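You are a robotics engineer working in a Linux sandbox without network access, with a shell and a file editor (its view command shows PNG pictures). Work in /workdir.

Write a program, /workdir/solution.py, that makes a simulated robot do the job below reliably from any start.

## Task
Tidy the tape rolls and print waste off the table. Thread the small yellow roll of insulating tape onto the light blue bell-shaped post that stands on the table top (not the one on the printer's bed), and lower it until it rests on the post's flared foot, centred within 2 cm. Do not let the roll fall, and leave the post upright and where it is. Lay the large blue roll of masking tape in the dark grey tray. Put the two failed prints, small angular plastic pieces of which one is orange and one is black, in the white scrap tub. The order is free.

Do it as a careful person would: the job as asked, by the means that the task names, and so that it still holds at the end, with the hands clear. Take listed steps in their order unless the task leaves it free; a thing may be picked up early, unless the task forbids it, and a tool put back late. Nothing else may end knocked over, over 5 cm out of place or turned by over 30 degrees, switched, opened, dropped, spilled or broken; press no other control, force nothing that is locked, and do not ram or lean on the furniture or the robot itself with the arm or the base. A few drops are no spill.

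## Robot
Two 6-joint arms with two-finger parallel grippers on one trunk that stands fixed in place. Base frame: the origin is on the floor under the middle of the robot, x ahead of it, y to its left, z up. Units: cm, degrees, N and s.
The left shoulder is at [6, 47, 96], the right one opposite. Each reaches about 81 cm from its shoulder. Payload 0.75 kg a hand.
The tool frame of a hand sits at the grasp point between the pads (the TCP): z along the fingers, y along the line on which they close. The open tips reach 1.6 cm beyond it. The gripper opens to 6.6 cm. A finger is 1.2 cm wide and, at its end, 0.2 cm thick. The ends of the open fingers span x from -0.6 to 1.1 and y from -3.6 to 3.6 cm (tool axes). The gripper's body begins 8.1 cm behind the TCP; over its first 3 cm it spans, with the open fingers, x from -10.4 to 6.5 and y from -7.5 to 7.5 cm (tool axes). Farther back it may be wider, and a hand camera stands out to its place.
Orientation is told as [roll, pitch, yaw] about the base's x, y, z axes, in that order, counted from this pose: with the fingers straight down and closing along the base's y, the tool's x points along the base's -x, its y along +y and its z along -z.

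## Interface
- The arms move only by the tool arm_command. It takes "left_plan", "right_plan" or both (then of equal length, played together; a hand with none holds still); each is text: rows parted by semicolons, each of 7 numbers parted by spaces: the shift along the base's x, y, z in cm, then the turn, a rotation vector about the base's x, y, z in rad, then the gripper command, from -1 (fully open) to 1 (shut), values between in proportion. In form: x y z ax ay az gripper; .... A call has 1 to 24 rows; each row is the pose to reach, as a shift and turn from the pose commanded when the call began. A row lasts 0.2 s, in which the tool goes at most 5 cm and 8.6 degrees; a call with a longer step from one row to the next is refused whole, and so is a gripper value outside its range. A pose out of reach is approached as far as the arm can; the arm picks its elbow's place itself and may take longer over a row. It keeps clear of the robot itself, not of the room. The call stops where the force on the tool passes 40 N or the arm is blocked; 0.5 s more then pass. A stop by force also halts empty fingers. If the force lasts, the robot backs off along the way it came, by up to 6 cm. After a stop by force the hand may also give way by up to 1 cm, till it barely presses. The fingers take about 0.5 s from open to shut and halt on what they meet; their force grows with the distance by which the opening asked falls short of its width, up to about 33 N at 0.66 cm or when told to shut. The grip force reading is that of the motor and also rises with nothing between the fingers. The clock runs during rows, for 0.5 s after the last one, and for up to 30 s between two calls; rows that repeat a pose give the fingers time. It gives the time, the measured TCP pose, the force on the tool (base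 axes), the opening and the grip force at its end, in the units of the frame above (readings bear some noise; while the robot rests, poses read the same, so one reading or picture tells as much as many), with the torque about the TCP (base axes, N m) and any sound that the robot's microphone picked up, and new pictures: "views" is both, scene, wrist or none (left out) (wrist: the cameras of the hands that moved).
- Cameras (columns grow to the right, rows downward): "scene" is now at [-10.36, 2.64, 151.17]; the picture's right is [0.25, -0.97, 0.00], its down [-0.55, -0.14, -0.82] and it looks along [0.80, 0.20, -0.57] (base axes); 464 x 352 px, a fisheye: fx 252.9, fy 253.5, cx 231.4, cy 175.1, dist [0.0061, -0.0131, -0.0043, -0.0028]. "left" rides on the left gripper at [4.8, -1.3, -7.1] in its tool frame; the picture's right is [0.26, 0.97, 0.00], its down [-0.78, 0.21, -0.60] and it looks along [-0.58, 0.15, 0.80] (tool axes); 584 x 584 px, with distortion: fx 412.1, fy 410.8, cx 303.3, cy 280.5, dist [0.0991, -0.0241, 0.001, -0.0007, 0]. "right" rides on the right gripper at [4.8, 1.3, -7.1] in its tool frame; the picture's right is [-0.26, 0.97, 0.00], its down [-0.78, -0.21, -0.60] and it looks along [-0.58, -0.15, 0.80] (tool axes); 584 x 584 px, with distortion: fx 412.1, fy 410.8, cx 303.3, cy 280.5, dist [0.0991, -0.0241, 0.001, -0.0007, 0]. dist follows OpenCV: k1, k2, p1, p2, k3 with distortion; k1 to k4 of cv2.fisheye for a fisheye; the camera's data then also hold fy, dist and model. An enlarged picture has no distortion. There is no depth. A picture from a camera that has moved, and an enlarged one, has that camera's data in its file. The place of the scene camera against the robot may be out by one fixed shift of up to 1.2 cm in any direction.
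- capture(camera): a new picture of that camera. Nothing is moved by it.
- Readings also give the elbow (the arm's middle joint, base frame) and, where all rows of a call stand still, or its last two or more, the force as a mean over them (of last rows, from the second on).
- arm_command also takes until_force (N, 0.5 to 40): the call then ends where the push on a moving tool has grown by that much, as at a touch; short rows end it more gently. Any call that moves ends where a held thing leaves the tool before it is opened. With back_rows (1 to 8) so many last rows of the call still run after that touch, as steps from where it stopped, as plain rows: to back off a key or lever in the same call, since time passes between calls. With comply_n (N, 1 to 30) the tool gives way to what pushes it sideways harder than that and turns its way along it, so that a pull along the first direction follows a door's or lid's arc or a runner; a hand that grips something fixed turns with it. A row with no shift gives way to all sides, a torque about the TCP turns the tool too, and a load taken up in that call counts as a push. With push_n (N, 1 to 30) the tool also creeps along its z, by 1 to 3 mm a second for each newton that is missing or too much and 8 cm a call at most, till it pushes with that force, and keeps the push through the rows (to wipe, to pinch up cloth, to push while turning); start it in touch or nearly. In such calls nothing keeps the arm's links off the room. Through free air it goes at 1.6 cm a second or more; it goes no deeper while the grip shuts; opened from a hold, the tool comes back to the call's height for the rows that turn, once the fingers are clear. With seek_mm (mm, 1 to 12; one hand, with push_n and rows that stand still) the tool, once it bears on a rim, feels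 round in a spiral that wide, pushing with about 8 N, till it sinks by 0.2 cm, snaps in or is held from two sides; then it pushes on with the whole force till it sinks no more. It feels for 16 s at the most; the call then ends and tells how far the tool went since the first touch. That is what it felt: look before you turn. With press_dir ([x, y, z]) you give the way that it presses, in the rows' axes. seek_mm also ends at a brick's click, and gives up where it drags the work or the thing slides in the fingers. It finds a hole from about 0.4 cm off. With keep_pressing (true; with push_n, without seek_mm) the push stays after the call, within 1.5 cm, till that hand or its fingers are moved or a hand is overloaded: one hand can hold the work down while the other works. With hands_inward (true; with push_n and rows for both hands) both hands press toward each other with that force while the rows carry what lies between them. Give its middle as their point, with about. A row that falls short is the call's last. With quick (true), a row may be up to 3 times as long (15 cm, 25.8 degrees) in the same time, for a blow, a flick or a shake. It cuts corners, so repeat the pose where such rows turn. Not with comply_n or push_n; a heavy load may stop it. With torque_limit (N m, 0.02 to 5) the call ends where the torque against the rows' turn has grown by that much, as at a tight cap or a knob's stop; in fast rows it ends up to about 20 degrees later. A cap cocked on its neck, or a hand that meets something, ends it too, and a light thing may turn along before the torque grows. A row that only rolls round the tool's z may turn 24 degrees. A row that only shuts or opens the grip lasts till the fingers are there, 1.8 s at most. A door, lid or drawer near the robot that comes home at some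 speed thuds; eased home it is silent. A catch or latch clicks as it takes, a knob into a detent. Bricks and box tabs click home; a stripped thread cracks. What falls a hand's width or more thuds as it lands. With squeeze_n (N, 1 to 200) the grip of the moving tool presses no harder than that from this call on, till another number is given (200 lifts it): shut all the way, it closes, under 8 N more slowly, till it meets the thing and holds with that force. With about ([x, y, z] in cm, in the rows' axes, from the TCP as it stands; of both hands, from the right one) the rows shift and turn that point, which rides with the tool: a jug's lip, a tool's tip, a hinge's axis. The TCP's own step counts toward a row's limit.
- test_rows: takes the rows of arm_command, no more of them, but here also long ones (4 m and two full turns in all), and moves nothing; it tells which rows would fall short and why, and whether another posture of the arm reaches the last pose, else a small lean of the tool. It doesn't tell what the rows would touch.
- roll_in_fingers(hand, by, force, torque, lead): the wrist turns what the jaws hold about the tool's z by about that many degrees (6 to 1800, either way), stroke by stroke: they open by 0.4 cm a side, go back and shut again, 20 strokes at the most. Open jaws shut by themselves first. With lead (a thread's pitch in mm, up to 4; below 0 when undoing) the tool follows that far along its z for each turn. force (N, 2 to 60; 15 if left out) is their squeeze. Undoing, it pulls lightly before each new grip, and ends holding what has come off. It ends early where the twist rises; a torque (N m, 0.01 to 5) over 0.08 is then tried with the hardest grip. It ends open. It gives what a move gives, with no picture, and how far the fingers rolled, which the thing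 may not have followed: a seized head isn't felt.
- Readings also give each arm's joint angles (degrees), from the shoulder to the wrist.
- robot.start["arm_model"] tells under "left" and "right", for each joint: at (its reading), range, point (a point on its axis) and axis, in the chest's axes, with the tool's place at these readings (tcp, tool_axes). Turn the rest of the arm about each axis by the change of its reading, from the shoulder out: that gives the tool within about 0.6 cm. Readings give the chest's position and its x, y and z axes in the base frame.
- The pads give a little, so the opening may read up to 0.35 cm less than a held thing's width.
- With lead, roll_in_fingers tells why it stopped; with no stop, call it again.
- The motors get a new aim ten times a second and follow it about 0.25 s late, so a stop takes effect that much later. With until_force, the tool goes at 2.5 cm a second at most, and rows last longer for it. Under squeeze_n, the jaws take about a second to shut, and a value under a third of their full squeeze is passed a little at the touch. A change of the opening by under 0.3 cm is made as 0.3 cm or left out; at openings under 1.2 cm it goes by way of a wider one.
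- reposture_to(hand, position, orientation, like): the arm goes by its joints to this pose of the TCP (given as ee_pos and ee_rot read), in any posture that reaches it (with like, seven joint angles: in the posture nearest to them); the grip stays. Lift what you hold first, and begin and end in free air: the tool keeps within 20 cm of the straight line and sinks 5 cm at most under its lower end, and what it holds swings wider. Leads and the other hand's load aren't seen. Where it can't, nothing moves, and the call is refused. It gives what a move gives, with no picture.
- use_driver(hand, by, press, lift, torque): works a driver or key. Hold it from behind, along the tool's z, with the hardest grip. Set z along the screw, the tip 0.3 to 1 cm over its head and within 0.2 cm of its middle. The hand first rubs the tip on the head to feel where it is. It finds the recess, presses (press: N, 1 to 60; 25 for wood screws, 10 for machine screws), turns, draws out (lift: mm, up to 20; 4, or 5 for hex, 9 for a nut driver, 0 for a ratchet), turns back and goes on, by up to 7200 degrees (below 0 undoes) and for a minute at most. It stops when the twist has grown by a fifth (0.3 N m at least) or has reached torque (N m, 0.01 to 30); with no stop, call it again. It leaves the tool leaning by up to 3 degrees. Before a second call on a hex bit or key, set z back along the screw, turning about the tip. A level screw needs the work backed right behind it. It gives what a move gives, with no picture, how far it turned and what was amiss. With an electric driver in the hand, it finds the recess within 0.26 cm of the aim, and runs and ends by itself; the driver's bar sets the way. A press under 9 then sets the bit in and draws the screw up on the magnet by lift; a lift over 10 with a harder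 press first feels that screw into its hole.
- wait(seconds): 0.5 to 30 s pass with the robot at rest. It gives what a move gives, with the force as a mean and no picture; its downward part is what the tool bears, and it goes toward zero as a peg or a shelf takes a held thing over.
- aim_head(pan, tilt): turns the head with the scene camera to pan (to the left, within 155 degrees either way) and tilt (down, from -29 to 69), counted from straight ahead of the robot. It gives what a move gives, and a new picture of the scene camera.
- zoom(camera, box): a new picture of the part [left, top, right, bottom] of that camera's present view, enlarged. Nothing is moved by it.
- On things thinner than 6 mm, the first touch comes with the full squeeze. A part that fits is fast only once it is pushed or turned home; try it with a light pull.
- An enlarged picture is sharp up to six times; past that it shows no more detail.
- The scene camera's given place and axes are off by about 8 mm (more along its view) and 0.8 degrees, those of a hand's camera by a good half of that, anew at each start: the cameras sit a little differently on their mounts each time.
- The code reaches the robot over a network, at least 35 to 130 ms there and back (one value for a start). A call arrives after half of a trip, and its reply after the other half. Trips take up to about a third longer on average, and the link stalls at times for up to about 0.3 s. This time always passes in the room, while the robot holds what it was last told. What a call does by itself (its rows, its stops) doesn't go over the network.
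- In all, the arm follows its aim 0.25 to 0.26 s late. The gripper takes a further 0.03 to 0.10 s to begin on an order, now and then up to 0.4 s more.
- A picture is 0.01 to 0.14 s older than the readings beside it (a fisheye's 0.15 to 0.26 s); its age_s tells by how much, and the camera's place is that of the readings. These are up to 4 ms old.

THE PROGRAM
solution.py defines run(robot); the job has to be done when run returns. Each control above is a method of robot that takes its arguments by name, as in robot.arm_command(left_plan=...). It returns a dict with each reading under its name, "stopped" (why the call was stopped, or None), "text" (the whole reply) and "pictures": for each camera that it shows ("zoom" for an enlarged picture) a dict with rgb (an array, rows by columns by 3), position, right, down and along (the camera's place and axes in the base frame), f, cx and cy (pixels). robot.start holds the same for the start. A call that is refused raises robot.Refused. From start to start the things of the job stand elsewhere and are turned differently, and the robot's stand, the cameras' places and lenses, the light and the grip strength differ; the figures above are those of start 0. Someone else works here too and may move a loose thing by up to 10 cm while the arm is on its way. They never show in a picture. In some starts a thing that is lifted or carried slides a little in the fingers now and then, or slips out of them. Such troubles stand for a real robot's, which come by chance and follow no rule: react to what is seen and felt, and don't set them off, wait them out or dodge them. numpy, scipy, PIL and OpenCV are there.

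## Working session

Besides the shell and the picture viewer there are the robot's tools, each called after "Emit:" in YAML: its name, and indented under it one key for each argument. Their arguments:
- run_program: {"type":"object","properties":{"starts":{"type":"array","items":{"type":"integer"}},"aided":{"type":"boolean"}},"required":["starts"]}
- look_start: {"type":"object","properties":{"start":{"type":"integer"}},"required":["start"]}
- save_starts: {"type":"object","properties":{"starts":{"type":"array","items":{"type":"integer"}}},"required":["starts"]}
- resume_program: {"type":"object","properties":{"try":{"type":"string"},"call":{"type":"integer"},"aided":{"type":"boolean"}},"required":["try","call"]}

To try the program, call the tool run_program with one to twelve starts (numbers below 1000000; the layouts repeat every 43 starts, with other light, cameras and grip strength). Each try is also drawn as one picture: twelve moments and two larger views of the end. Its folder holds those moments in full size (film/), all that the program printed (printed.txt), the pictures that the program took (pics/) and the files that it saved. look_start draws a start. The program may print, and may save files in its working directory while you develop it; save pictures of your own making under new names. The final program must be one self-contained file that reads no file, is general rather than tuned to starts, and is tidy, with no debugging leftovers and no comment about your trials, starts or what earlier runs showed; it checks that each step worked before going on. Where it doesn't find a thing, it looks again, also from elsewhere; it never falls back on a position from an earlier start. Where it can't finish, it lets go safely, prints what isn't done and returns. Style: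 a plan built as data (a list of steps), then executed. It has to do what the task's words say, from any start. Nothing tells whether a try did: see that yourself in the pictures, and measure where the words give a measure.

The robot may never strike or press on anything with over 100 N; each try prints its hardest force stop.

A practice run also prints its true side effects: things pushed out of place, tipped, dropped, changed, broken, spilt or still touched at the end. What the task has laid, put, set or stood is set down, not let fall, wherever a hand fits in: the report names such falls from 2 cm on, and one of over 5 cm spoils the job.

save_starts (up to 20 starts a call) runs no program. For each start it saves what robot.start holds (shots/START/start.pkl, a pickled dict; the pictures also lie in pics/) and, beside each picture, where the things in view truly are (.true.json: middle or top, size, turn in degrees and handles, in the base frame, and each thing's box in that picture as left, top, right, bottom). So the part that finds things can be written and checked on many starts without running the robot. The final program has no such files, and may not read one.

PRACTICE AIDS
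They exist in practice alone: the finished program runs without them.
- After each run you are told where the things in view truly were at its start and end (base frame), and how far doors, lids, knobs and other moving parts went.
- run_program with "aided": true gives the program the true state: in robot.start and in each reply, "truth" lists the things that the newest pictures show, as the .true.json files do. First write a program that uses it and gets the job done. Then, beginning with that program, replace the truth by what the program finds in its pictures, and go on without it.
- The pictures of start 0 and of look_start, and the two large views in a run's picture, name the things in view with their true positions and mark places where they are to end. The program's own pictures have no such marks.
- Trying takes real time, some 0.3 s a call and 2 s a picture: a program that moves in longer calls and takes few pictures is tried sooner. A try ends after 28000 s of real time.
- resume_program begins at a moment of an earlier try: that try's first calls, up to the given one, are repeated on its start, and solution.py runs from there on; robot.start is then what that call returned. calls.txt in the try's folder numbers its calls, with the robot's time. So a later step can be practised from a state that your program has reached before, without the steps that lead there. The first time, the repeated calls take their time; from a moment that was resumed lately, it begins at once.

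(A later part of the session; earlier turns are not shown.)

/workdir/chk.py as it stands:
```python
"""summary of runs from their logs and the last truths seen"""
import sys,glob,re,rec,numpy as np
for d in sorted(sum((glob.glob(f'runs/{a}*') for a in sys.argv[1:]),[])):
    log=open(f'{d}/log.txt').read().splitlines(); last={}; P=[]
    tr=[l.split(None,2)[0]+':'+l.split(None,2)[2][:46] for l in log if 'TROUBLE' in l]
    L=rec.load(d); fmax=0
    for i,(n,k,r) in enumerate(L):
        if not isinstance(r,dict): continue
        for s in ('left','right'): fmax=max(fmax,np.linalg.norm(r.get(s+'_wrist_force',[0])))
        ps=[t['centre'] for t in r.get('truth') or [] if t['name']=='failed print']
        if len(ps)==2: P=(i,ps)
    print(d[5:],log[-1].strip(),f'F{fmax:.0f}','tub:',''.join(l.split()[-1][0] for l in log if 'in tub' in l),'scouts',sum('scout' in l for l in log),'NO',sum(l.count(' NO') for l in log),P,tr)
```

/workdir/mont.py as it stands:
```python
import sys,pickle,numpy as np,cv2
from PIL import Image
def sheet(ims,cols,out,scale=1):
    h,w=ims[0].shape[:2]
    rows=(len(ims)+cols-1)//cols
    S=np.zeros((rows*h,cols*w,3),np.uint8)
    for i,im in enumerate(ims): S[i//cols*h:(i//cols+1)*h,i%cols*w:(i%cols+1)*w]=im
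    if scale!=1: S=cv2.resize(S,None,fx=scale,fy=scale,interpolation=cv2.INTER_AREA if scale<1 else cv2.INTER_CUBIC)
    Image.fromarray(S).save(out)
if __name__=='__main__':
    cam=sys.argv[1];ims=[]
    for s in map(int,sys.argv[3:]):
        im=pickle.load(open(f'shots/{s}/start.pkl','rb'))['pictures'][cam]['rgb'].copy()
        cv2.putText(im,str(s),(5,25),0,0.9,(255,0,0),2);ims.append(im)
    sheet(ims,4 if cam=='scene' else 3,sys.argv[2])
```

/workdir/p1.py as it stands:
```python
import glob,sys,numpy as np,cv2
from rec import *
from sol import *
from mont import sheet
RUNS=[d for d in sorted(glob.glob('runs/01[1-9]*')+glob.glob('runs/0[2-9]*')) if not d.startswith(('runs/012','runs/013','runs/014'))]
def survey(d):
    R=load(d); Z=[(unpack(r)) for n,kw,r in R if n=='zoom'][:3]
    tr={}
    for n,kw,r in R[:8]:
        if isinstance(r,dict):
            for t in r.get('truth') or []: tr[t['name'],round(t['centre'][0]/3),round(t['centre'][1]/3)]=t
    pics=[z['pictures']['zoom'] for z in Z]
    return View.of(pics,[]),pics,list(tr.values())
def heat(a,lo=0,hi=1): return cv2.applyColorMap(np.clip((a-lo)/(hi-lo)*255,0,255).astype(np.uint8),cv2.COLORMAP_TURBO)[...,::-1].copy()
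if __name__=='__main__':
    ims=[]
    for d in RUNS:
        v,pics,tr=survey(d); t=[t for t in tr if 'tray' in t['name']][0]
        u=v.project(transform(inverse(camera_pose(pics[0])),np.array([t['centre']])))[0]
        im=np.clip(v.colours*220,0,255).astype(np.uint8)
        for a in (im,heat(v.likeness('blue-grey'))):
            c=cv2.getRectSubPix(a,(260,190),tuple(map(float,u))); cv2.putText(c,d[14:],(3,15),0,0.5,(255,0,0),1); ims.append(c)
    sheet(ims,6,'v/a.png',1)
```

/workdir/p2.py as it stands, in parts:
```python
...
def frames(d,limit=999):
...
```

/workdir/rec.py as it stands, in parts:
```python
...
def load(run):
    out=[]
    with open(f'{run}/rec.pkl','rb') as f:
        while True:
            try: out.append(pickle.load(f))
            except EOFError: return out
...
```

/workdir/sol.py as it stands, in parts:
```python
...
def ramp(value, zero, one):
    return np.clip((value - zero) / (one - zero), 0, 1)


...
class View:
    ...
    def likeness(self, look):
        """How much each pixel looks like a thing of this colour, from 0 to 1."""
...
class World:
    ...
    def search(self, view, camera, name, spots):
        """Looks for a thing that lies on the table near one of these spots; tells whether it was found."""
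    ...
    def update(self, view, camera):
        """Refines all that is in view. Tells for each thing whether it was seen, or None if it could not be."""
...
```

Emit:
run_program:
  starts: [303,311,319,333,309,315,338,326]
  aided: true

```text
start 303: the program ran to its end; ended at 294 s after 149 calls; force stops 0; side effects: none; picture: runs/018_start303/film.png
truly, at the start (base frame, cm): insulating tape middle [35.5, 27.0, 90.9], turned 13.0 degrees; light blue printed post middle [40.0, 4.5, 96.9], turned -90.0 degrees; masking tape middle [40.0, 42.5, 91.2], turned -111.0 degrees; finished parts tray middle [62.3, 14.6, 91.4], turned 91.0 degrees; failed print middle [35.6, -7.0, 91.3], turned -59.0 degrees; scrap tub middle [63.0, -2.0, 93.5], turned -90.0 degrees; failed print middle [48.6, -2.4, 91.3], turned 13.0 degrees; bed cleaner spray middle [62.0, -29.0, 101.2], turned 60.0 degrees; stop key middle [70.4, 30.7, 106.1], slid to -0.0 (shut 0.0, open 0.3); feed key middle [70.4, 30.7, 103.0], slid to -0.0 (shut 0.0, open 0.3)
truly, at the end (base frame, cm): insulating tape middle [40.1, 4.5, 95.8], turned -5.0 degrees; light blue printed post middle [40.1, 4.5, 96.9], turned -90.0 degrees; masking tape middle [62.3, 15.0, 91.6], turned -123.0 degrees; finished parts tray middle [62.3, 14.6, 91.4], turned 91.0 degrees; scrap tub middle [62.9, -2.0, 93.5], turned -90.0 degrees; bed cleaner spray trigger middle [60.5, -31.7, 108.0], turned to -0.0 degrees (shut 0.0, open 20.0)
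truly, parts that move: stop key slides from 0 (shut) to 3 (open) mm: -0 at the start, -0 to -0 on the way, -0 at the end; feed key slides from 0 (shut) to 3 (open) mm: -0 at the start, -0 to -0 on the way, -0 at the end; bed cleaner spray trigger turns from 0 (shut) to 20 (open) degrees: -0 at the start, -0 to -0 on the way, -0 at the end; bench scale tare button slides from 0 (shut) to 2 (open) mm: -0 at the start, -0 to -0 on the way, -0 at the end; filament dryer door turns from 0 (shut) to 110 (open) degrees: 0 at the start, 0 to 0 on the way, 0 at the end; home key slides from 0 (shut) to 3 (open) mm: -0 at the start, -0 to -0 on the way, -0 at the end; heat key slides from 0 (shut) to 3 (open) mm: -0 at the start, -0 to -0 on the way, -0 at the end; print key slides from 0 (shut) to 3 (open) mm: -0 at the start, -0 to -0 on the way, -0 at the end

start 311: the program ran to its end; ended at 274 s after 144 calls; force stops 0; side effects: none; picture: runs/018_start311/film.png
truly, at the start (base frame, cm): insulating tape middle [44.0, 25.8, 90.9], turned 61.0 degrees; light blue printed post middle [36.2, 16.1, 96.9], turned -90.0 degrees; masking tape middle [37.6, 39.4, 91.2], turned 100.0 degrees; finished parts tray middle [58.5, 15.5, 91.4], turned -88.0 degrees; failed print middle [47.2, -2.8, 91.3], turned 55.0 degrees; scrap tub middle [61.9, -2.4, 93.5], turned 0.0 degrees; failed print middle [38.9, -1.2, 91.3], turned -14.0 degrees; bed cleaner spray trigger middle [55.5, -31.7, 108.0], turned to -0.0 degrees (shut 0.0, open 20.0); bed cleaner spray middle [57.0, -29.0, 101.2], turned 60.0 degrees; stop key middle [65.4, 30.7, 106.1], slid to -0.0 (shut 0.0, open 0.3); feed key middle [65.4, 30.7, 103.0], slid to -0.0 (shut 0.0, open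 0.3); print key middle [65.4, 34.3, 106.1], slid to -0.0 (shut 0.0, open 0.3); heat key middle [65.4, 34.3, 103.0], slid to -0.0 (shut 0.0, open 0.3); home key middle [65.4, 30.7, 99.9], slid to -0.0 (shut 0.0, open 0.3); bed key middle [65.4, 34.3, 99.9], slid to -0.0 (shut 0.0, open 0.3); printer power switch middle [65.2, 34.3, 96.7], turned to 14.0 degrees (shut -14.0, open 14.0)
truly, at the end (base frame, cm): insulating tape middle [36.3, 15.9, 95.8], turned 45.0 degrees; light blue printed post middle [36.3, 16.0, 96.9], turned -90.0 degrees; masking tape middle [58.7, 15.5, 91.6], turned 92.0 degrees; finished parts tray middle [58.5, 15.5, 91.4], turned -88.0 degrees; scrap tub middle [61.9, -2.4, 93.5], turned 0.0 degrees; failed print middle [63.8, -1.9, 94.2], turned -53.0 degrees; bed cleaner spray trigger middle [55.5, -31.7, 108.0], turned to -0.0 degrees (shut 0.0, open 20.0); bed cleaner spray middle [57.0, -29.0, 101.2], turned 60.0 degrees; pliers middle [57.3, 46.0, 90.8], turned 82.0 degrees
truly, parts that move: bed cleaner spray trigger turns from 0 (shut) to 20 (open) degrees: -0 at the start, -0 to -0 on the way, -0 at the end; stop key slides from 0 (shut) to 3 (open) mm: -0 at the start, -0 to -0 on the way, -0 at the end; feed key slides from 0 (shut) to 3 (open) mm: -0 at the start, -0 to -0 on the way, -0 at the end; print key slides from 0 (shut) to 3 (open) mm: -0 at the start, -0 to -0 on the way, -0 at the end; heat key slides from 0 (shut) to 3 (open) mm: -0 at the start, -0 to -0 on the way, -0 at the end; home key slides from 0 (shut) to 3 (open) mm: -0 at the start, -0 to -0 on the way, -0 at the end; bed key slides from 0 (shut) to 3 (open) mm: -0 at the start, -0 to -0 on the way, -0 at the end; printer power switch turns from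 -14 (shut) to 14 (open) degrees: 14 at the start, 14 to 14 on the way, 14 at the end

start 319: the program ran to its end; ended at 271 s after 135 calls; force stops 0; side effects: none; picture: runs/018_start319/film.png
truly, at the start (base frame, cm): insulating tape middle [46.9, 11.3, 90.9], turned 157.0 degrees; light blue printed post middle [39.3, -11.0, 96.9], turned -90.0 degrees; masking tape middle [45.0, 27.3, 91.2], turned -121.0 degrees; finished parts tray middle [63.5, 0.5, 91.4], turned -88.0 degrees; failed print middle [38.2, -23.4, 91.3], turned 153.0 degrees; scrap tub middle [60.4, -17.1, 93.5], turned -175.0 degrees; failed print middle [45.8, -27.9, 91.3], turned -38.0 degrees; hex key middle [60.0, 54.0, 90.2], turned -78.0 degrees; sponge middle [61.0, -29.0, 91.6]; pliers middle [62.3, 31.0, 90.8], turned 82.0 degrees
truly, at the end (base frame, cm): insulating tape middle [39.3, -11.0, 95.7], turned 150.0 degrees; light blue printed post middle [39.3, -11.0, 96.9], turned -90.0 degrees; masking tape middle [63.3, 3.2, 91.6], turned -126.0 degrees; finished parts tray middle [63.5, 0.5, 91.4], turned -88.0 degrees; scrap tub middle [60.4, -17.1, 93.5], turned -175.0 degrees; bed cleaner spray trigger middle [60.5, -46.7, 108.0], turned to -0.0 degrees (shut 0.0, open 20.0); bed cleaner spray middle [62.0, -44.0, 101.2], turned 60.0 degrees; hex key middle [60.0, 54.0, 90.2], turned -78.0 degrees
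truly, parts that move: bed cleaner spray trigger turns from 0 (shut) to 20 (open) degrees: -0 at the start, -0 to -0 on the way, -0 at the end; bench scale tare button slides from 0 (shut) to 2 (open) mm: -0 at the start, -0 to -0 on the way, -0 at the end; filament dryer door turns from 0 (shut) to 110 (open) degrees: 0 at the start, 0 to 0 on the way, 0 at the end; printer power switch turns from -14 (shut) to 14 (open) degrees: 14 at the start, 14 to 14 on the way, 14 at the end; dryer dial turns from 0 (shut) to 240 (open) degrees: 0 at the start, 0 to 0 on the way, 0 at the end; heat key slides from 0 (shut) to 3 (open) mm: -0 at the start, -0 to -0 on the way, -0 at the end; bed key slides from 0 (shut) to 3 (open) mm: -0 at the start, -0 to -0 on the way, -0 at the end; home key slides from 0 (shut) to 3 (open) mm: -0 at the start, -0 to -0 on the way, -0 at the end

start 333: the program ran to its end; ended at 275 s after 140 calls; force stops 0; side effects: none; picture: runs/018_start333/film.png
truly, at the start (base frame, cm): insulating tape middle [42.9, 9.5, 90.9], turned 19.0 degrees; light blue printed post middle [47.1, -3.2, 96.9], turned -90.0 degrees; masking tape middle [32.1, 26.9, 91.2], turned -89.0 degrees; finished parts tray middle [58.5, 5.5, 91.4], turned -88.0 degrees; failed print middle [37.3, -12.5, 91.3], turned -83.0 degrees; scrap tub middle [62.1, -12.2, 93.5], turned 93.0 degrees; failed print middle [38.1, -21.4, 91.3], turned -24.0 degrees; sponge middle [56.0, -24.0, 91.6]; stop key middle [65.4, 20.7, 106.1], slid to -0.0 (shut 0.0, open 0.3); feed key middle [65.4, 20.7, 103.0], slid to -0.0 (shut 0.0, open 0.3); print key middle [65.4, 24.3, 106.1], slid to -0.0 (shut 0.0, open 0.3); home key middle [65.4, 20.7, 99.9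], slid to -0.0 (shut 0.0, open 0.3); heat key middle [65.4, 24.3, 103.0], slid to -0.0 (shut 0.0, open 0.3); bed key middle [65.4, 24.3, 99.9], slid to -0.0 (shut 0.0, open 0.3); bed cleaner spray middle [57.0, -39.0, 101.2], turned 60.0 degrees
truly, at the end (base frame, cm): insulating tape middle [47.2, -3.2, 95.8], turned 9.0 degrees; light blue printed post middle [47.2, -3.2, 96.9], turned -90.0 degrees; masking tape middle [58.4, 6.8, 91.6], turned -79.0 degrees; finished parts tray middle [58.5, 5.5, 91.4], turned -88.0 degrees; scrap tub middle [62.3, -12.1, 93.5], turned 93.0 degrees; bed cleaner spray trigger middle [55.5, -41.7, 108.0], turned to -0.0 degrees (shut 0.0, open 20.0); bed cleaner spray middle [57.0, -39.0, 101.2], turned 60.0 degrees; hex key middle [55.0, 59.0, 90.2], turned -78.0 degrees; pliers middle [57.3, 36.0, 90.8], turned 82.0 degrees
truly, parts that move: stop key slides from 0 (shut) to 3 (open) mm: -0 at the start, -0 to -0 on the way, -0 at the end; feed key slides from 0 (shut) to 3 (open) mm: -0 at the start, -0 to -0 on the way, -0 at the end; print key slides from 0 (shut) to 3 (open) mm: -0 at the start, -0 to -0 on the way, -0 at the end; home key slides from 0 (shut) to 3 (open) mm: -0 at the start, -0 to -0 on the way, -0 at the end; heat key slides from 0 (shut) to 3 (open) mm: -0 at the start, -0 to -0 on the way, -0 at the end; bed key slides from 0 (shut) to 3 (open) mm: -0 at the start, -0 to -0 on the way, -0 at the end; bed cleaner spray trigger turns from 0 (shut) to 20 (open) degrees: -0 at the start, -0 to -0 on the way, -0 at the end; bench scale tare button slides from 0 (shut) to 2 (open) mm: -0 at the start, -0 to -0 on the way, -0 at the end

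start 309: the program ran to its end; ended at 319 s after 166 calls; force stops 0; side effects: none; picture: runs/018_start309/film.png
truly, at the start (base frame, cm): insulating tape middle [45.7, 1.5, 90.9], turned -148.0 degrees; light blue printed post middle [49.7, -7.2, 96.9], turned -90.0 degrees; masking tape middle [42.7, 25.9, 91.2], turned 167.0 degrees; finished parts tray middle [63.5, -9.5, 91.4], turned -88.0 degrees; failed print middle [49.4, -25.5, 91.3], turned 123.0 degrees; scrap tub middle [67.6, -27.2, 93.5], turned -171.0 degrees; failed print middle [44.9, -34.2, 91.3], turned 11.0 degrees; print key middle [70.4, 9.3, 106.1], slid to -0.0 (shut 0.0, open 0.3); stop key middle [70.4, 5.6, 106.1], slid to -0.0 (shut 0.0, open 0.3); sponge middle [61.0, -39.0, 91.6]; heat key middle [70.4, 9.3, 103.0], slid to -0.0 (shut 0.0, open 0.3); feed key middle [70.4, 5.6, 103.0], slid to -0.0 (shut 0.0, open 0.3); pliers middle [62.3, 21.0, 90.8], turned 82.0 degrees
truly, at the end (base frame, cm): insulating tape middle [49.7, -7.2, 95.8], turned -126.0 degrees; light blue printed post middle [49.7, -7.2, 96.9], turned -90.0 degrees; masking tape middle [63.4, -10.5, 91.6], turned 129.0 degrees; finished parts tray middle [63.5, -9.5, 91.4], turned -88.0 degrees; failed print middle [68.9, -27.5, 93.0], turned 119.0 degrees; scrap tub middle [67.8, -27.3, 93.5], turned -171.0 degrees; failed print middle [66.4, -27.7, 93.6], turned -60.0 degrees; bed cleaner spray trigger middle [60.5, -56.7, 108.0], turned to -0.0 degrees (shut 0.0, open 20.0); bed cleaner spray middle [62.0, -54.0, 101.2], turned 60.0 degrees; hex key middle [60.0, 44.0, 90.2], turned -78.0 degrees
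truly, parts that move: print key slides from 0 (shut) to 3 (open) mm: -0 at the start, -0 to -0 on the way, -0 at the end; stop key slides from 0 (shut) to 3 (open) mm: -0 at the start, -0 to -0 on the way, -0 at the end; heat key slides from 0 (shut) to 3 (open) mm: -0 at the start, -0 to -0 on the way, -0 at the end; feed key slides from 0 (shut) to 3 (open) mm: -0 at the start, -0 to -0 on the way, -0 at the end; bed cleaner spray trigger turns from 0 (shut) to 20 (open) degrees: -0 at the start, -0 to -0 on the way, -0 at the end; bench scale tare button slides from 0 (shut) to 2 (open) mm: -0 at the start, -0 to -0 on the way, -0 at the end; filament dryer door turns from 0 (shut) to 110 (open) degrees: 0 at the start, 0 to 0 on the way, 0 at the end; home key slides from 0 (shut) to 3 (open) mm: -0 at the start, -0 to -0 on the way, -0 at the end

start 315: the program ran to its end; ended at 296 s after 154 calls; force stops 0; side effects: none; picture: runs/018_start315/film.png
truly, at the start (base frame, cm): insulating tape middle [50.0, 9.0, 90.9], turned 79.0 degrees; light blue printed post middle [35.1, -12.9, 96.9], turned -90.0 degrees; masking tape middle [37.6, 24.4, 91.2], turned 98.0 degrees; finished parts tray middle [51.7, -7.9, 91.4], turned -173.0 degrees; failed print middle [36.7, -24.2, 91.3], turned 99.0 degrees; scrap tub middle [61.1, -22.6, 93.5], turned 6.0 degrees; failed print middle [44.2, -30.5, 91.3], turned -177.0 degrees; hex key middle [55.0, 49.0, 90.2], turned -78.0 degrees; sponge middle [56.0, -34.0, 91.6]; filament curl middle [63.0, -22.4, 91.1], turned 6.0 degrees; printed test cube middle [58.5, 66.0, 91.0], turned 21.0 degrees; bed cleaner spray middle [57.0, -49.0, 101.2], turned 60.0 degrees; pliers middle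 [57.3, 26.0, 90.8], turned 82.0 degrees
truly, at the end (base frame, cm): insulating tape middle [35.0, -12.9, 95.8], turned 101.0 degrees; light blue printed post middle [35.0, -12.9, 96.9], turned -90.0 degrees; masking tape middle [50.1, -8.1, 91.6], turned 70.0 degrees; finished parts tray middle [51.7, -7.9, 91.4], turned -173.0 degrees; failed print middle [62.0, -23.0, 92.5], turned 150.0 degrees; scrap tub middle [61.2, -22.5, 93.5], turned 6.0 degrees; bed cleaner spray trigger middle [55.5, -51.7, 108.0], turned to -0.0 degrees (shut 0.0, open 20.0); bed cleaner spray middle [57.0, -49.0, 101.2], turned 60.0 degrees; hex key middle [55.0, 49.0, 90.2], turned -78.0 degrees; sponge middle [56.0, -34.0, 91.6]
truly, parts that move: bed cleaner spray trigger turns from 0 (shut) to 20 (open) degrees: -0 at the start, -0 to -0 on the way, -0 at the end; bench scale tare button slides from 0 (shut) to 2 (open) mm: -0 at the start, -0 to -0 on the way, -0 at the end; filament dryer door turns from 0 (shut) to 110 (open) degrees: 0 at the start, 0 to 0 on the way, 0 at the end; dryer dial turns from 0 (shut) to 240 (open) degrees: 0 at the start, 0 to 0 on the way, 0 at the end; home key slides from 0 (shut) to 3 (open) mm: -0 at the start, -0 to -0 on the way, -0 at the end; feed key slides from 0 (shut) to 3 (open) mm: -0 at the start, -0 to -0 on the way, -0 at the end; stop key slides from 0 (shut) to 3 (open) mm: -0 at the start, -0 to -0 on the way, -0 at the end; printer power switch turns from -14 (shut) to 14 (open) degrees: 14 at the start, 14 to 14 on the way, 14 at the end

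start 338: the program ran to its end; ended at 287 s after 147 calls; force stops 0; side effects: none; picture: runs/018_start338/film.png
truly, at the start (base frame, cm): insulating tape middle [36.0, 7.6, 90.9], turned 7.0 degrees; light blue printed post middle [30.0, -15.8, 96.9], turned -90.0 degrees; masking tape middle [39.6, 26.7, 91.2], turned 170.0 degrees; finished parts tray middle [58.5, -4.5, 91.4], turned -88.0 degrees; failed print middle [51.1, -21.4, 91.3], turned 65.0 degrees; scrap tub middle [59.8, -21.2, 93.5], turned -85.0 degrees; failed print middle [41.6, -31.2, 91.3], turned -28.0 degrees; hex key middle [55.0, 49.0, 90.2], turned -78.0 degrees; sponge middle [56.0, -34.0, 91.6]; printed test cube middle [58.5, 66.0, 91.0], turned 21.0 degrees; pliers middle [57.3, 26.0, 90.8], turned 82.0 degrees; bed cleaner spray middle [57.0, -49.0, 101.2], turned 60.0 degrees
truly, at the end (base frame, cm): insulating tape middle [29.9, -15.8, 95.8], turned -1.0 degrees; light blue printed post middle [29.9, -15.9, 96.9], turned -90.0 degrees; masking tape middle [58.2, -1.5, 91.6], turned 160.0 degrees; finished parts tray middle [58.5, -4.5, 91.4], turned -88.0 degrees; failed print middle [60.3, -20.8, 92.5], turned 118.0 degrees; scrap tub middle [59.8, -21.2, 93.5], turned -85.0 degrees; bed cleaner spray trigger middle [55.5, -51.7, 108.0], turned to -0.0 degrees (shut 0.0, open 20.0); bed cleaner spray middle [57.0, -49.0, 101.2], turned 60.0 degrees; hex key middle [55.0, 49.0, 90.2], turned -78.0 degrees; sponge middle [56.0, -34.0, 91.6]
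truly, parts that move: bed cleaner spray trigger turns from 0 (shut) to 20 (open) degrees: -0 at the start, -0 to -0 on the way, -0 at the end; bench scale tare button slides from 0 (shut) to 2 (open) mm: -0 at the start, -0 to -0 on the way, -0 at the end; filament dryer door turns from 0 (shut) to 110 (open) degrees: 0 at the start, 0 to 0 on the way, 0 at the end; dryer dial turns from 0 (shut) to 240 (open) degrees: 0 at the start, 0 to 0 on the way, 0 at the end; feed key slides from 0 (shut) to 3 (open) mm: -0 at the start, -0 to -0 on the way, -0 at the end; home key slides from 0 (shut) to 3 (open) mm: -0 at the start, -0 to -0 on the way, -0 at the end; heat key slides from 0 (shut) to 3 (open) mm: -0 at the start, -0 to -0 on the way, -0 at the end; bed key slides from 0 (shut) to 3 (open) mm: -0 at the start, -0 to -0 on the way, -0 at the end

start 326: the program ran to its end; ended at 277 s after 141 calls; force stops 0; side effects: none; picture: runs/018_start326/film.png
truly, at the start (base frame, cm): insulating tape middle [40.6, 24.1, 90.9], turned 105.0 degrees; light blue printed post middle [40.3, 15.7, 96.9], turned -90.0 degrees; masking tape middle [38.3, 36.4, 91.2], turned 2.0 degrees; finished parts tray middle [58.5, 15.5, 91.4], turned -88.0 degrees; failed print middle [46.2, -9.6, 91.3], turned 147.0 degrees; scrap tub middle [61.2, -1.2, 93.5], turned -1.0 degrees; failed print middle [36.8, -7.6, 91.3], turned 17.0 degrees; sponge middle [56.0, -14.0, 91.6]; bed cleaner spray trigger middle [55.5, -31.7, 108.0], turned to -0.0 degrees (shut 0.0, open 20.0); bed cleaner spray middle [57.0, -29.0, 101.2], turned 60.0 degrees; stop key middle [65.4, 30.6, 106.1], slid to -0.0 (shut 0.0, open 0.3); feed key middle [65.4, 30.6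, 103.0], slid to -0.0 (shut 0.0, open 0.3); print key middle [65.4, 34.3, 106.1], slid to -0.0 (shut 0.0, open 0.3); heat key middle [65.4, 34.3, 103.0], slid to -0.0 (shut 0.0, open 0.3); home key middle [65.4, 30.6, 99.9], slid to -0.0 (shut 0.0, open 0.3); filament curl middle [63.1, -1.2, 91.1], turned -1.0 degrees
truly, at the end (base frame, cm): insulating tape middle [40.3, 15.6, 95.8], turned 101.0 degrees; light blue printed post middle [40.3, 15.6, 96.9], turned -90.0 degrees; masking tape middle [58.6, 15.7, 91.6], turned 5.0 degrees; finished parts tray middle [58.5, 15.5, 91.4], turned -88.0 degrees; scrap tub middle [61.2, -1.4, 93.5], turned -1.0 degrees; bed cleaner spray trigger middle [55.5, -31.7, 108.0], turned to -0.0 degrees (shut 0.0, open 20.0); bed cleaner spray middle [57.0, -29.0, 101.2], turned 60.0 degrees; pliers middle [57.3, 46.0, 90.8], turned 82.0 degrees
truly, parts that move: bed cleaner spray trigger turns from 0 (shut) to 20 (open) degrees: -0 at the start, -0 to -0 on the way, -0 at the end; stop key slides from 0 (shut) to 3 (open) mm: -0 at the start, -0 to -0 on the way, -0 at the end; feed key slides from 0 (shut) to 3 (open) mm: -0 at the start, -0 to -0 on the way, -0 at the end; print key slides from 0 (shut) to 3 (open) mm: -0 at the start, -0 to -0 on the way, -0 at the end; heat key slides from 0 (shut) to 3 (open) mm: -0 at the start, -0 to -0 on the way, -0 at the end; home key slides from 0 (shut) to 3 (open) mm: -0 at the start, -0 to -0 on the way, -0 at the end; bench scale tare button slides from 0 (shut) to 2 (open) mm: -0 at the start, -0 to -0 on the way, -0 at the end; filament dryer door turns from 0 (shut) to 110 (open) degrees: 0 at the start, 0 to 0 on the way, 0 at the end
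```

```bash
cd /workdir && cp sol.py bak/sol_018.py && python chk.py 018
```

```text
018_start303 149 end real 437s cpu 74s F31 tub: FFFFFF scouts 0 NO 11 (149, [[64.6, -2.5, 92.1], [61.9, -4.3, 92.7]]) []
018_start309 166 end real 486s cpu 80s F29 tub: TT scouts 0 NO 12 (166, [[68.9, -27.5, 93.0], [66.4, -27.7, 93.6]]) ['12:the way to the orange print has changed']
018_start311 144 end real 429s cpu 71s F32 tub: FFFFFF scouts 0 NO 11 (144, [[62.4, -2.1, 93.0], [63.8, -1.9, 94.2]]) []
018_start315 154 end real 468s cpu 69s F33 tub: TT scouts 0 NO 10 (154, [[62.0, -23.0, 92.5], [59.5, -23.2, 92.3]]) ['17:the orange print has left the fingers']
018_start319 135 end real 410s cpu 65s F37 tub: TT scouts 0 NO 7 (135, [[60.4, -16.9, 92.9], [58.8, -17.1, 94.1]]) []
018_start326 141 end real 395s cpu 69s F31 tub: TFFF scouts 0 NO 5 (141, [[62.0, -0.5, 93.0], [59.7, -0.9, 93.6]]) []
018_start333 140 end real 438s cpu 72s F31 tub: TFFF scouts 0 NO 5 (140, [[63.4, -11.2, 93.0], [60.4, -12.8, 92.5]]) []
018_start338 147 end real 471s cpu 70s F32 tub: TT scouts 0 NO 15 (147, [[60.3, -20.8, 92.5], [58.7, -20.4, 93.1]]) ['13:the way to the orange print has changed']
```

```bash
cd /workdir && cat > mg.py <<'E'
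import sys,glob,re,rec,numpy as np,collections
NO=collections.Counter()
for d in sorted(sum((glob.glob(f'runs/{a}*') for a in sys.argv[1:]),[])):
    L=rec.load(d); T={}; y=[]; m=[]
    for i,(n,k,r) in enumerate(L):
        if not isinstance(r,dict): continue
        now={t['name']:t for t in r.get('truth') or []}; T.update(now)
        if n=='capture' and 'insulating tape' in now:
            a,b=now['insulating tape'],T.get('light blue printed post')
            if b and a['centre'][2]>96.5 and np.hypot(*np.subtract(a['centre'],b['centre'])[:2])<2: y.append(f"{a['centre'][2]-90.95:.0f}:{np.hypot(*np.subtract(a['centre'],b['centre'])[:2]):.1f}/{a['tilt']:.0f}")
        if n=='capture' and 'masking tape' in now and 'finished parts tray' in T:
            a,b=now['masking tape'],T['finished parts tray']; v=np.subtract(a['centre'],b['centre']); t=np.radians(b['yaw']); lat=-np.sin(t)*v[0]+np.cos(t)*v[1]
            if 91.7<a['centre'][2]<96 and np.hypot(*v[:2])<5: m.append(f"{a['foot_top_z'][0]-90:.1f}:{lat:+.1f}")
    print(d[5:],'Y',' '.join(y),'| M',' '.join(m))
    for l in open(d+'/log.txt'):
        for w in re.findall(r'(\w+) NO',l): NO[w,l.split()[2]=='h']+=1
print(NO)
E
python mg.py 017 018; grep -h " NO" runs/018*/log.txt | grep -vE "fing NO|blac NO|oran NO" | cut -c1-110 | head -20
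```

```text
017_start261 Y 17:0.1/1 15:0.1/1 13:0.1/1 9:0.1/1 | M 3.5:-0.1 1.6:-0.1 0.5:+0.0
017_start273 Y 17:0.2/1 15:0.0/0 13:0.1/0 8:0.1/0 | M 2.9:+0.2 1.3:+0.0
017_start274 Y 17:0.1/1 14:0.1/1 12:0.1/0 8:0.0/1 | M 3.1:+0.0 1.4:-0.1
017_start292 Y 17:0.3/0 14:0.2/0 13:0.0/1 8:0.1/1 | M 3.1:-0.4 1.2:-0.3 0.3:-0.2
018_start303 Y 17:0.1/0 14:0.1/0 12:0.0/0 8:0.1/0 | M 3.3:+0.1 1.4:+0.1 0.4:-0.0
018_start309 Y 17:0.1/1 15:0.0/1 13:0.0/1 9:0.1/1 | M 3.1:-0.1 1.5:-0.1 0.4:-0.1
018_start311 Y 17:0.4/1 14:0.1/1 12:0.1/1 8:0.1/1 | M 3.1:+0.1 1.4:+0.1
018_start315 Y 17:0.1/0 15:0.1/0 13:0.1/0 9:0.1/0 | M 3.0:-0.1 1.2:-0.2 0.2:-0.0
018_start319 Y 17:0.1/0 15:0.1/0 13:0.1/0 9:0.1/0 | M 3.2:-0.2 1.4:-0.1 0.4:-0.0
018_start326 Y 17:0.2/1 15:0.1/0 13:0.1/1 8:0.1/1 | M 3.2:+0.2 1.4:+0.2
018_start333 Y 17:0.3/1 14:0.1/1 13:0.1/1 9:0.1/0 | M 3.1:+0.1 1.3:-0.2 0.3:+0.0
018_start338 Y 17:0.2/1 15:0.1/1 13:0.1/1 9:0.1/1 | M 2.7:-0.1 1.0:-0.1 0.1:-0.0
Counter({('oran', False): 23, ('blac', False): 22, ('fing', False): 20, ('tray', False): 15, ('mask', False): 12, ('oran', True): 6, ('insu', False): 5, ('tub', False): 4, ('mask', True): 2, ('post', False): 2, ('insu', True): 2, ('tub', True): 1})
 10   look r fing+0.97/2 post+1.00/2 oran+1.00/1 tub NO0.62/1 tray+1.00/9 blac+0.99/7
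122   look l fing+1.00/1 mask NO insu+0.94/1 tub+1.00/3 tray+0.97/1
124   look l fing+1.00/1 mask NO insu+0.99/0 tub+1.00/3 tray+1.00/1
 30   look r oran+0.90/0 tub+0.79/6 tray NO inhand [0.84 1.16 3.14] up [-0.41 -0.01 -0.91] relerr [0.24 0.08 -
120   look r mask NO0.66/1 mask NO0.65/1 mask NO0.59/2 tray+1.00/0 inhand [1.12 4.63 2.09] up [-0.53 -0.01 -0.
135   look r fing+1.00/1 post+1.00/3 insu+0.87/9 tray NO
129   look l insu+0.98/0 post NO tub+1.00/3 inhand [0.79 0.01 1.97] up [-0.43 0.00 -0.90] relerr [0.04 0.13 0.
 27   look r fing+0.98/1 post+1.00/2 insu NO oran+0.76/10 tub+1.00/0 tray+1.00/4 blac+0.95/1
 89   look l fing+1.00/3 mask+1.00/3 insu+0.88/26 tray NO
107   look l mask NO0.40/3 mask+0.85/0 tray NO0.54/0 inhand [1.53 4.61 1.79] up [-0.62 -0.02 -0.78] relerr [0.
135   look h insu+0.99/5 post+1.00/1 mask+0.96/1 tub NO tray+1.00/1 inhand [0.97 0.01 1.58] up [-0.73 -0.00 -0
 12   look r fing+0.98/1 post+1.00/1 insu NO oran+0.95/2 tub+1.00/4 tray+0.92/4 blac+0.94/3
116   look h insu NO post+1.00/1 mask+0.95/1 tub+1.00/1 tray+0.93/1 inhand [0.91 0.01 1.75] up [-0.71 -0.00 -0
 20   look r oran+0.87/1 tub+0.92/1 tray NO inhand [0.80 1.18 3.09] up [-0.46 -0.04 -0.89] relerr [0.19 0.13 -
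 56   look r blac+0.93/0 tray NO inhand [1.42 -1.47 2.60] up [-0.44 0.19 -0.88] relerr [0.07 -0.01 -0.06]
120   look r insu+0.92/0 post+1.00/1 tray NO inhand [0.93 -0.02 2.02] up [-0.57 0.00 -0.82] relerr [-0.04 0.05
123   look r insu+0.92/0 post NO inhand [0.94 -0.01 1.98] up [-0.57 0.00 -0.82] relerr [-0.00 0.01 -0.05]
101   look l mask NO0.65/5 mask NO0.69/1 mask+0.77/0 inhand [0.98 -5.03 1.70] up [-0.53 0.11 -0.84] relerr [-0
127   look r insu+0.95/0 tray NO inhand [0.75 0.02 2.04] up [-0.42 -0.00 -0.91] relerr [0.07 0.09 -0.16]
128   look h insu NO post+1.00/1 mask+0.95/1 inhand [0.75 0.02 2.03] up [-0.42 -0.00 -0.91] relerr [0.08 0.09 
```

```bash
cd /workdir && cat > no.py <<'E'
import sys,glob,re,cv2,numpy as np
from mont import sheet
ims=[]
for d in sorted(sum((glob.glob(f'runs/{a}*') for a in sys.argv[2:]),[])):
    for l in open(d+'/log.txt'):
        m=re.search(sys.argv[1],l)
        if m:
            n=int(l.split()[0]); im=cv2.imread(f'{d}/looks/{n:03d}.jpg')
            if im is None: continue
            im=np.ascontiguousarray(cv2.resize(im,(390,390),interpolation=cv2.INTER_AREA)[...,::-1]); cv2.putText(im,f'{d[14:]}:{n} {m.group(0)}',(10,380),0,0.65,(255,0,0),2); ims.append(im)
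print(len(ims)); sheet(ims[:12],4,'v/a.png')
E
python no.py '(mask|post|insu|tub) NO\S*' 018
```

```text
15
```

View /workdir/v/a.png

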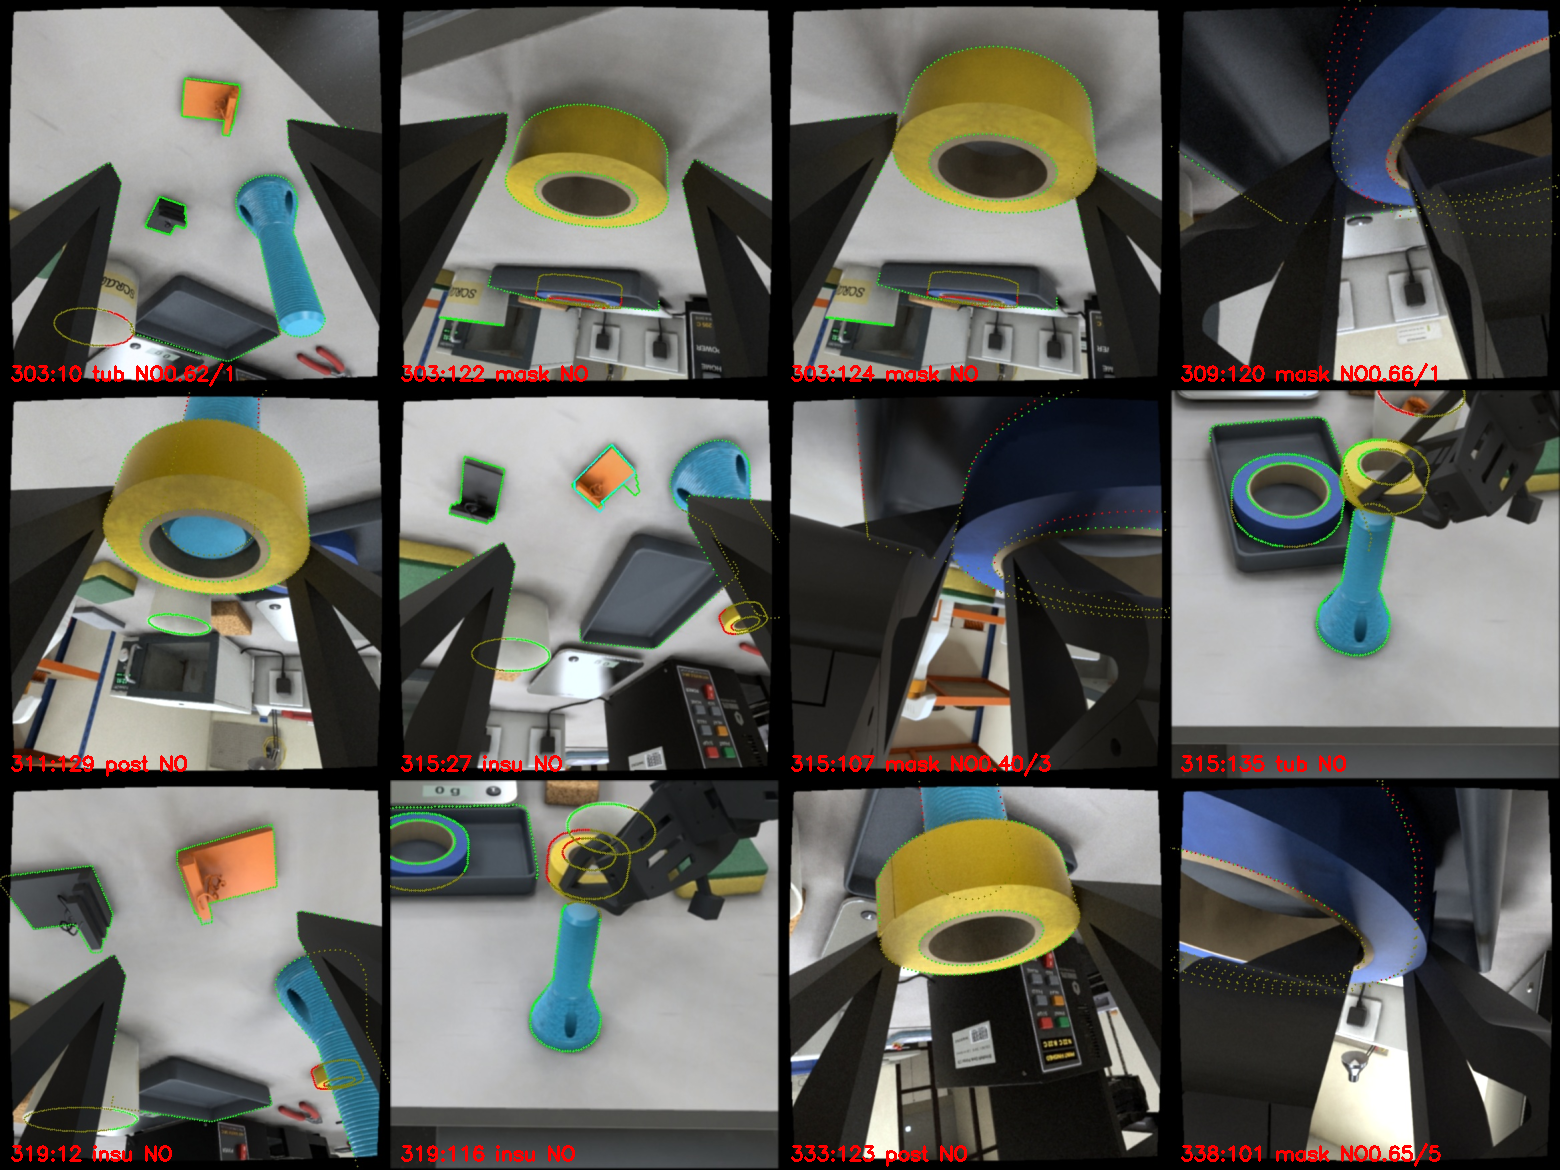

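```bash
cd /workdir && cat > p8.py <<'E'
from p2 import *
ims=[]
for d,n in (('runs/018_start309',120),('runs/018_start315',107),('runs/018_start338',101)):
    for i,W,v,cam,truth,prints in frames(d,n+1): pass
    h,s,val=cv2.split(v.hsv)
    new=ramp(s,0.3,0.5)*ramp(s*val,0.02,0.06)*ramp(np.abs(h-225),17,11)
    ims+=[cv2.resize(a,(390,390)) for a in (heat(s),heat(s*val,0,0.3),heat(v.likeness('blue')),heat(new))]
sheet(ims,4,'v/a.png')
E
python p8.py
```

```text
(no output)
```

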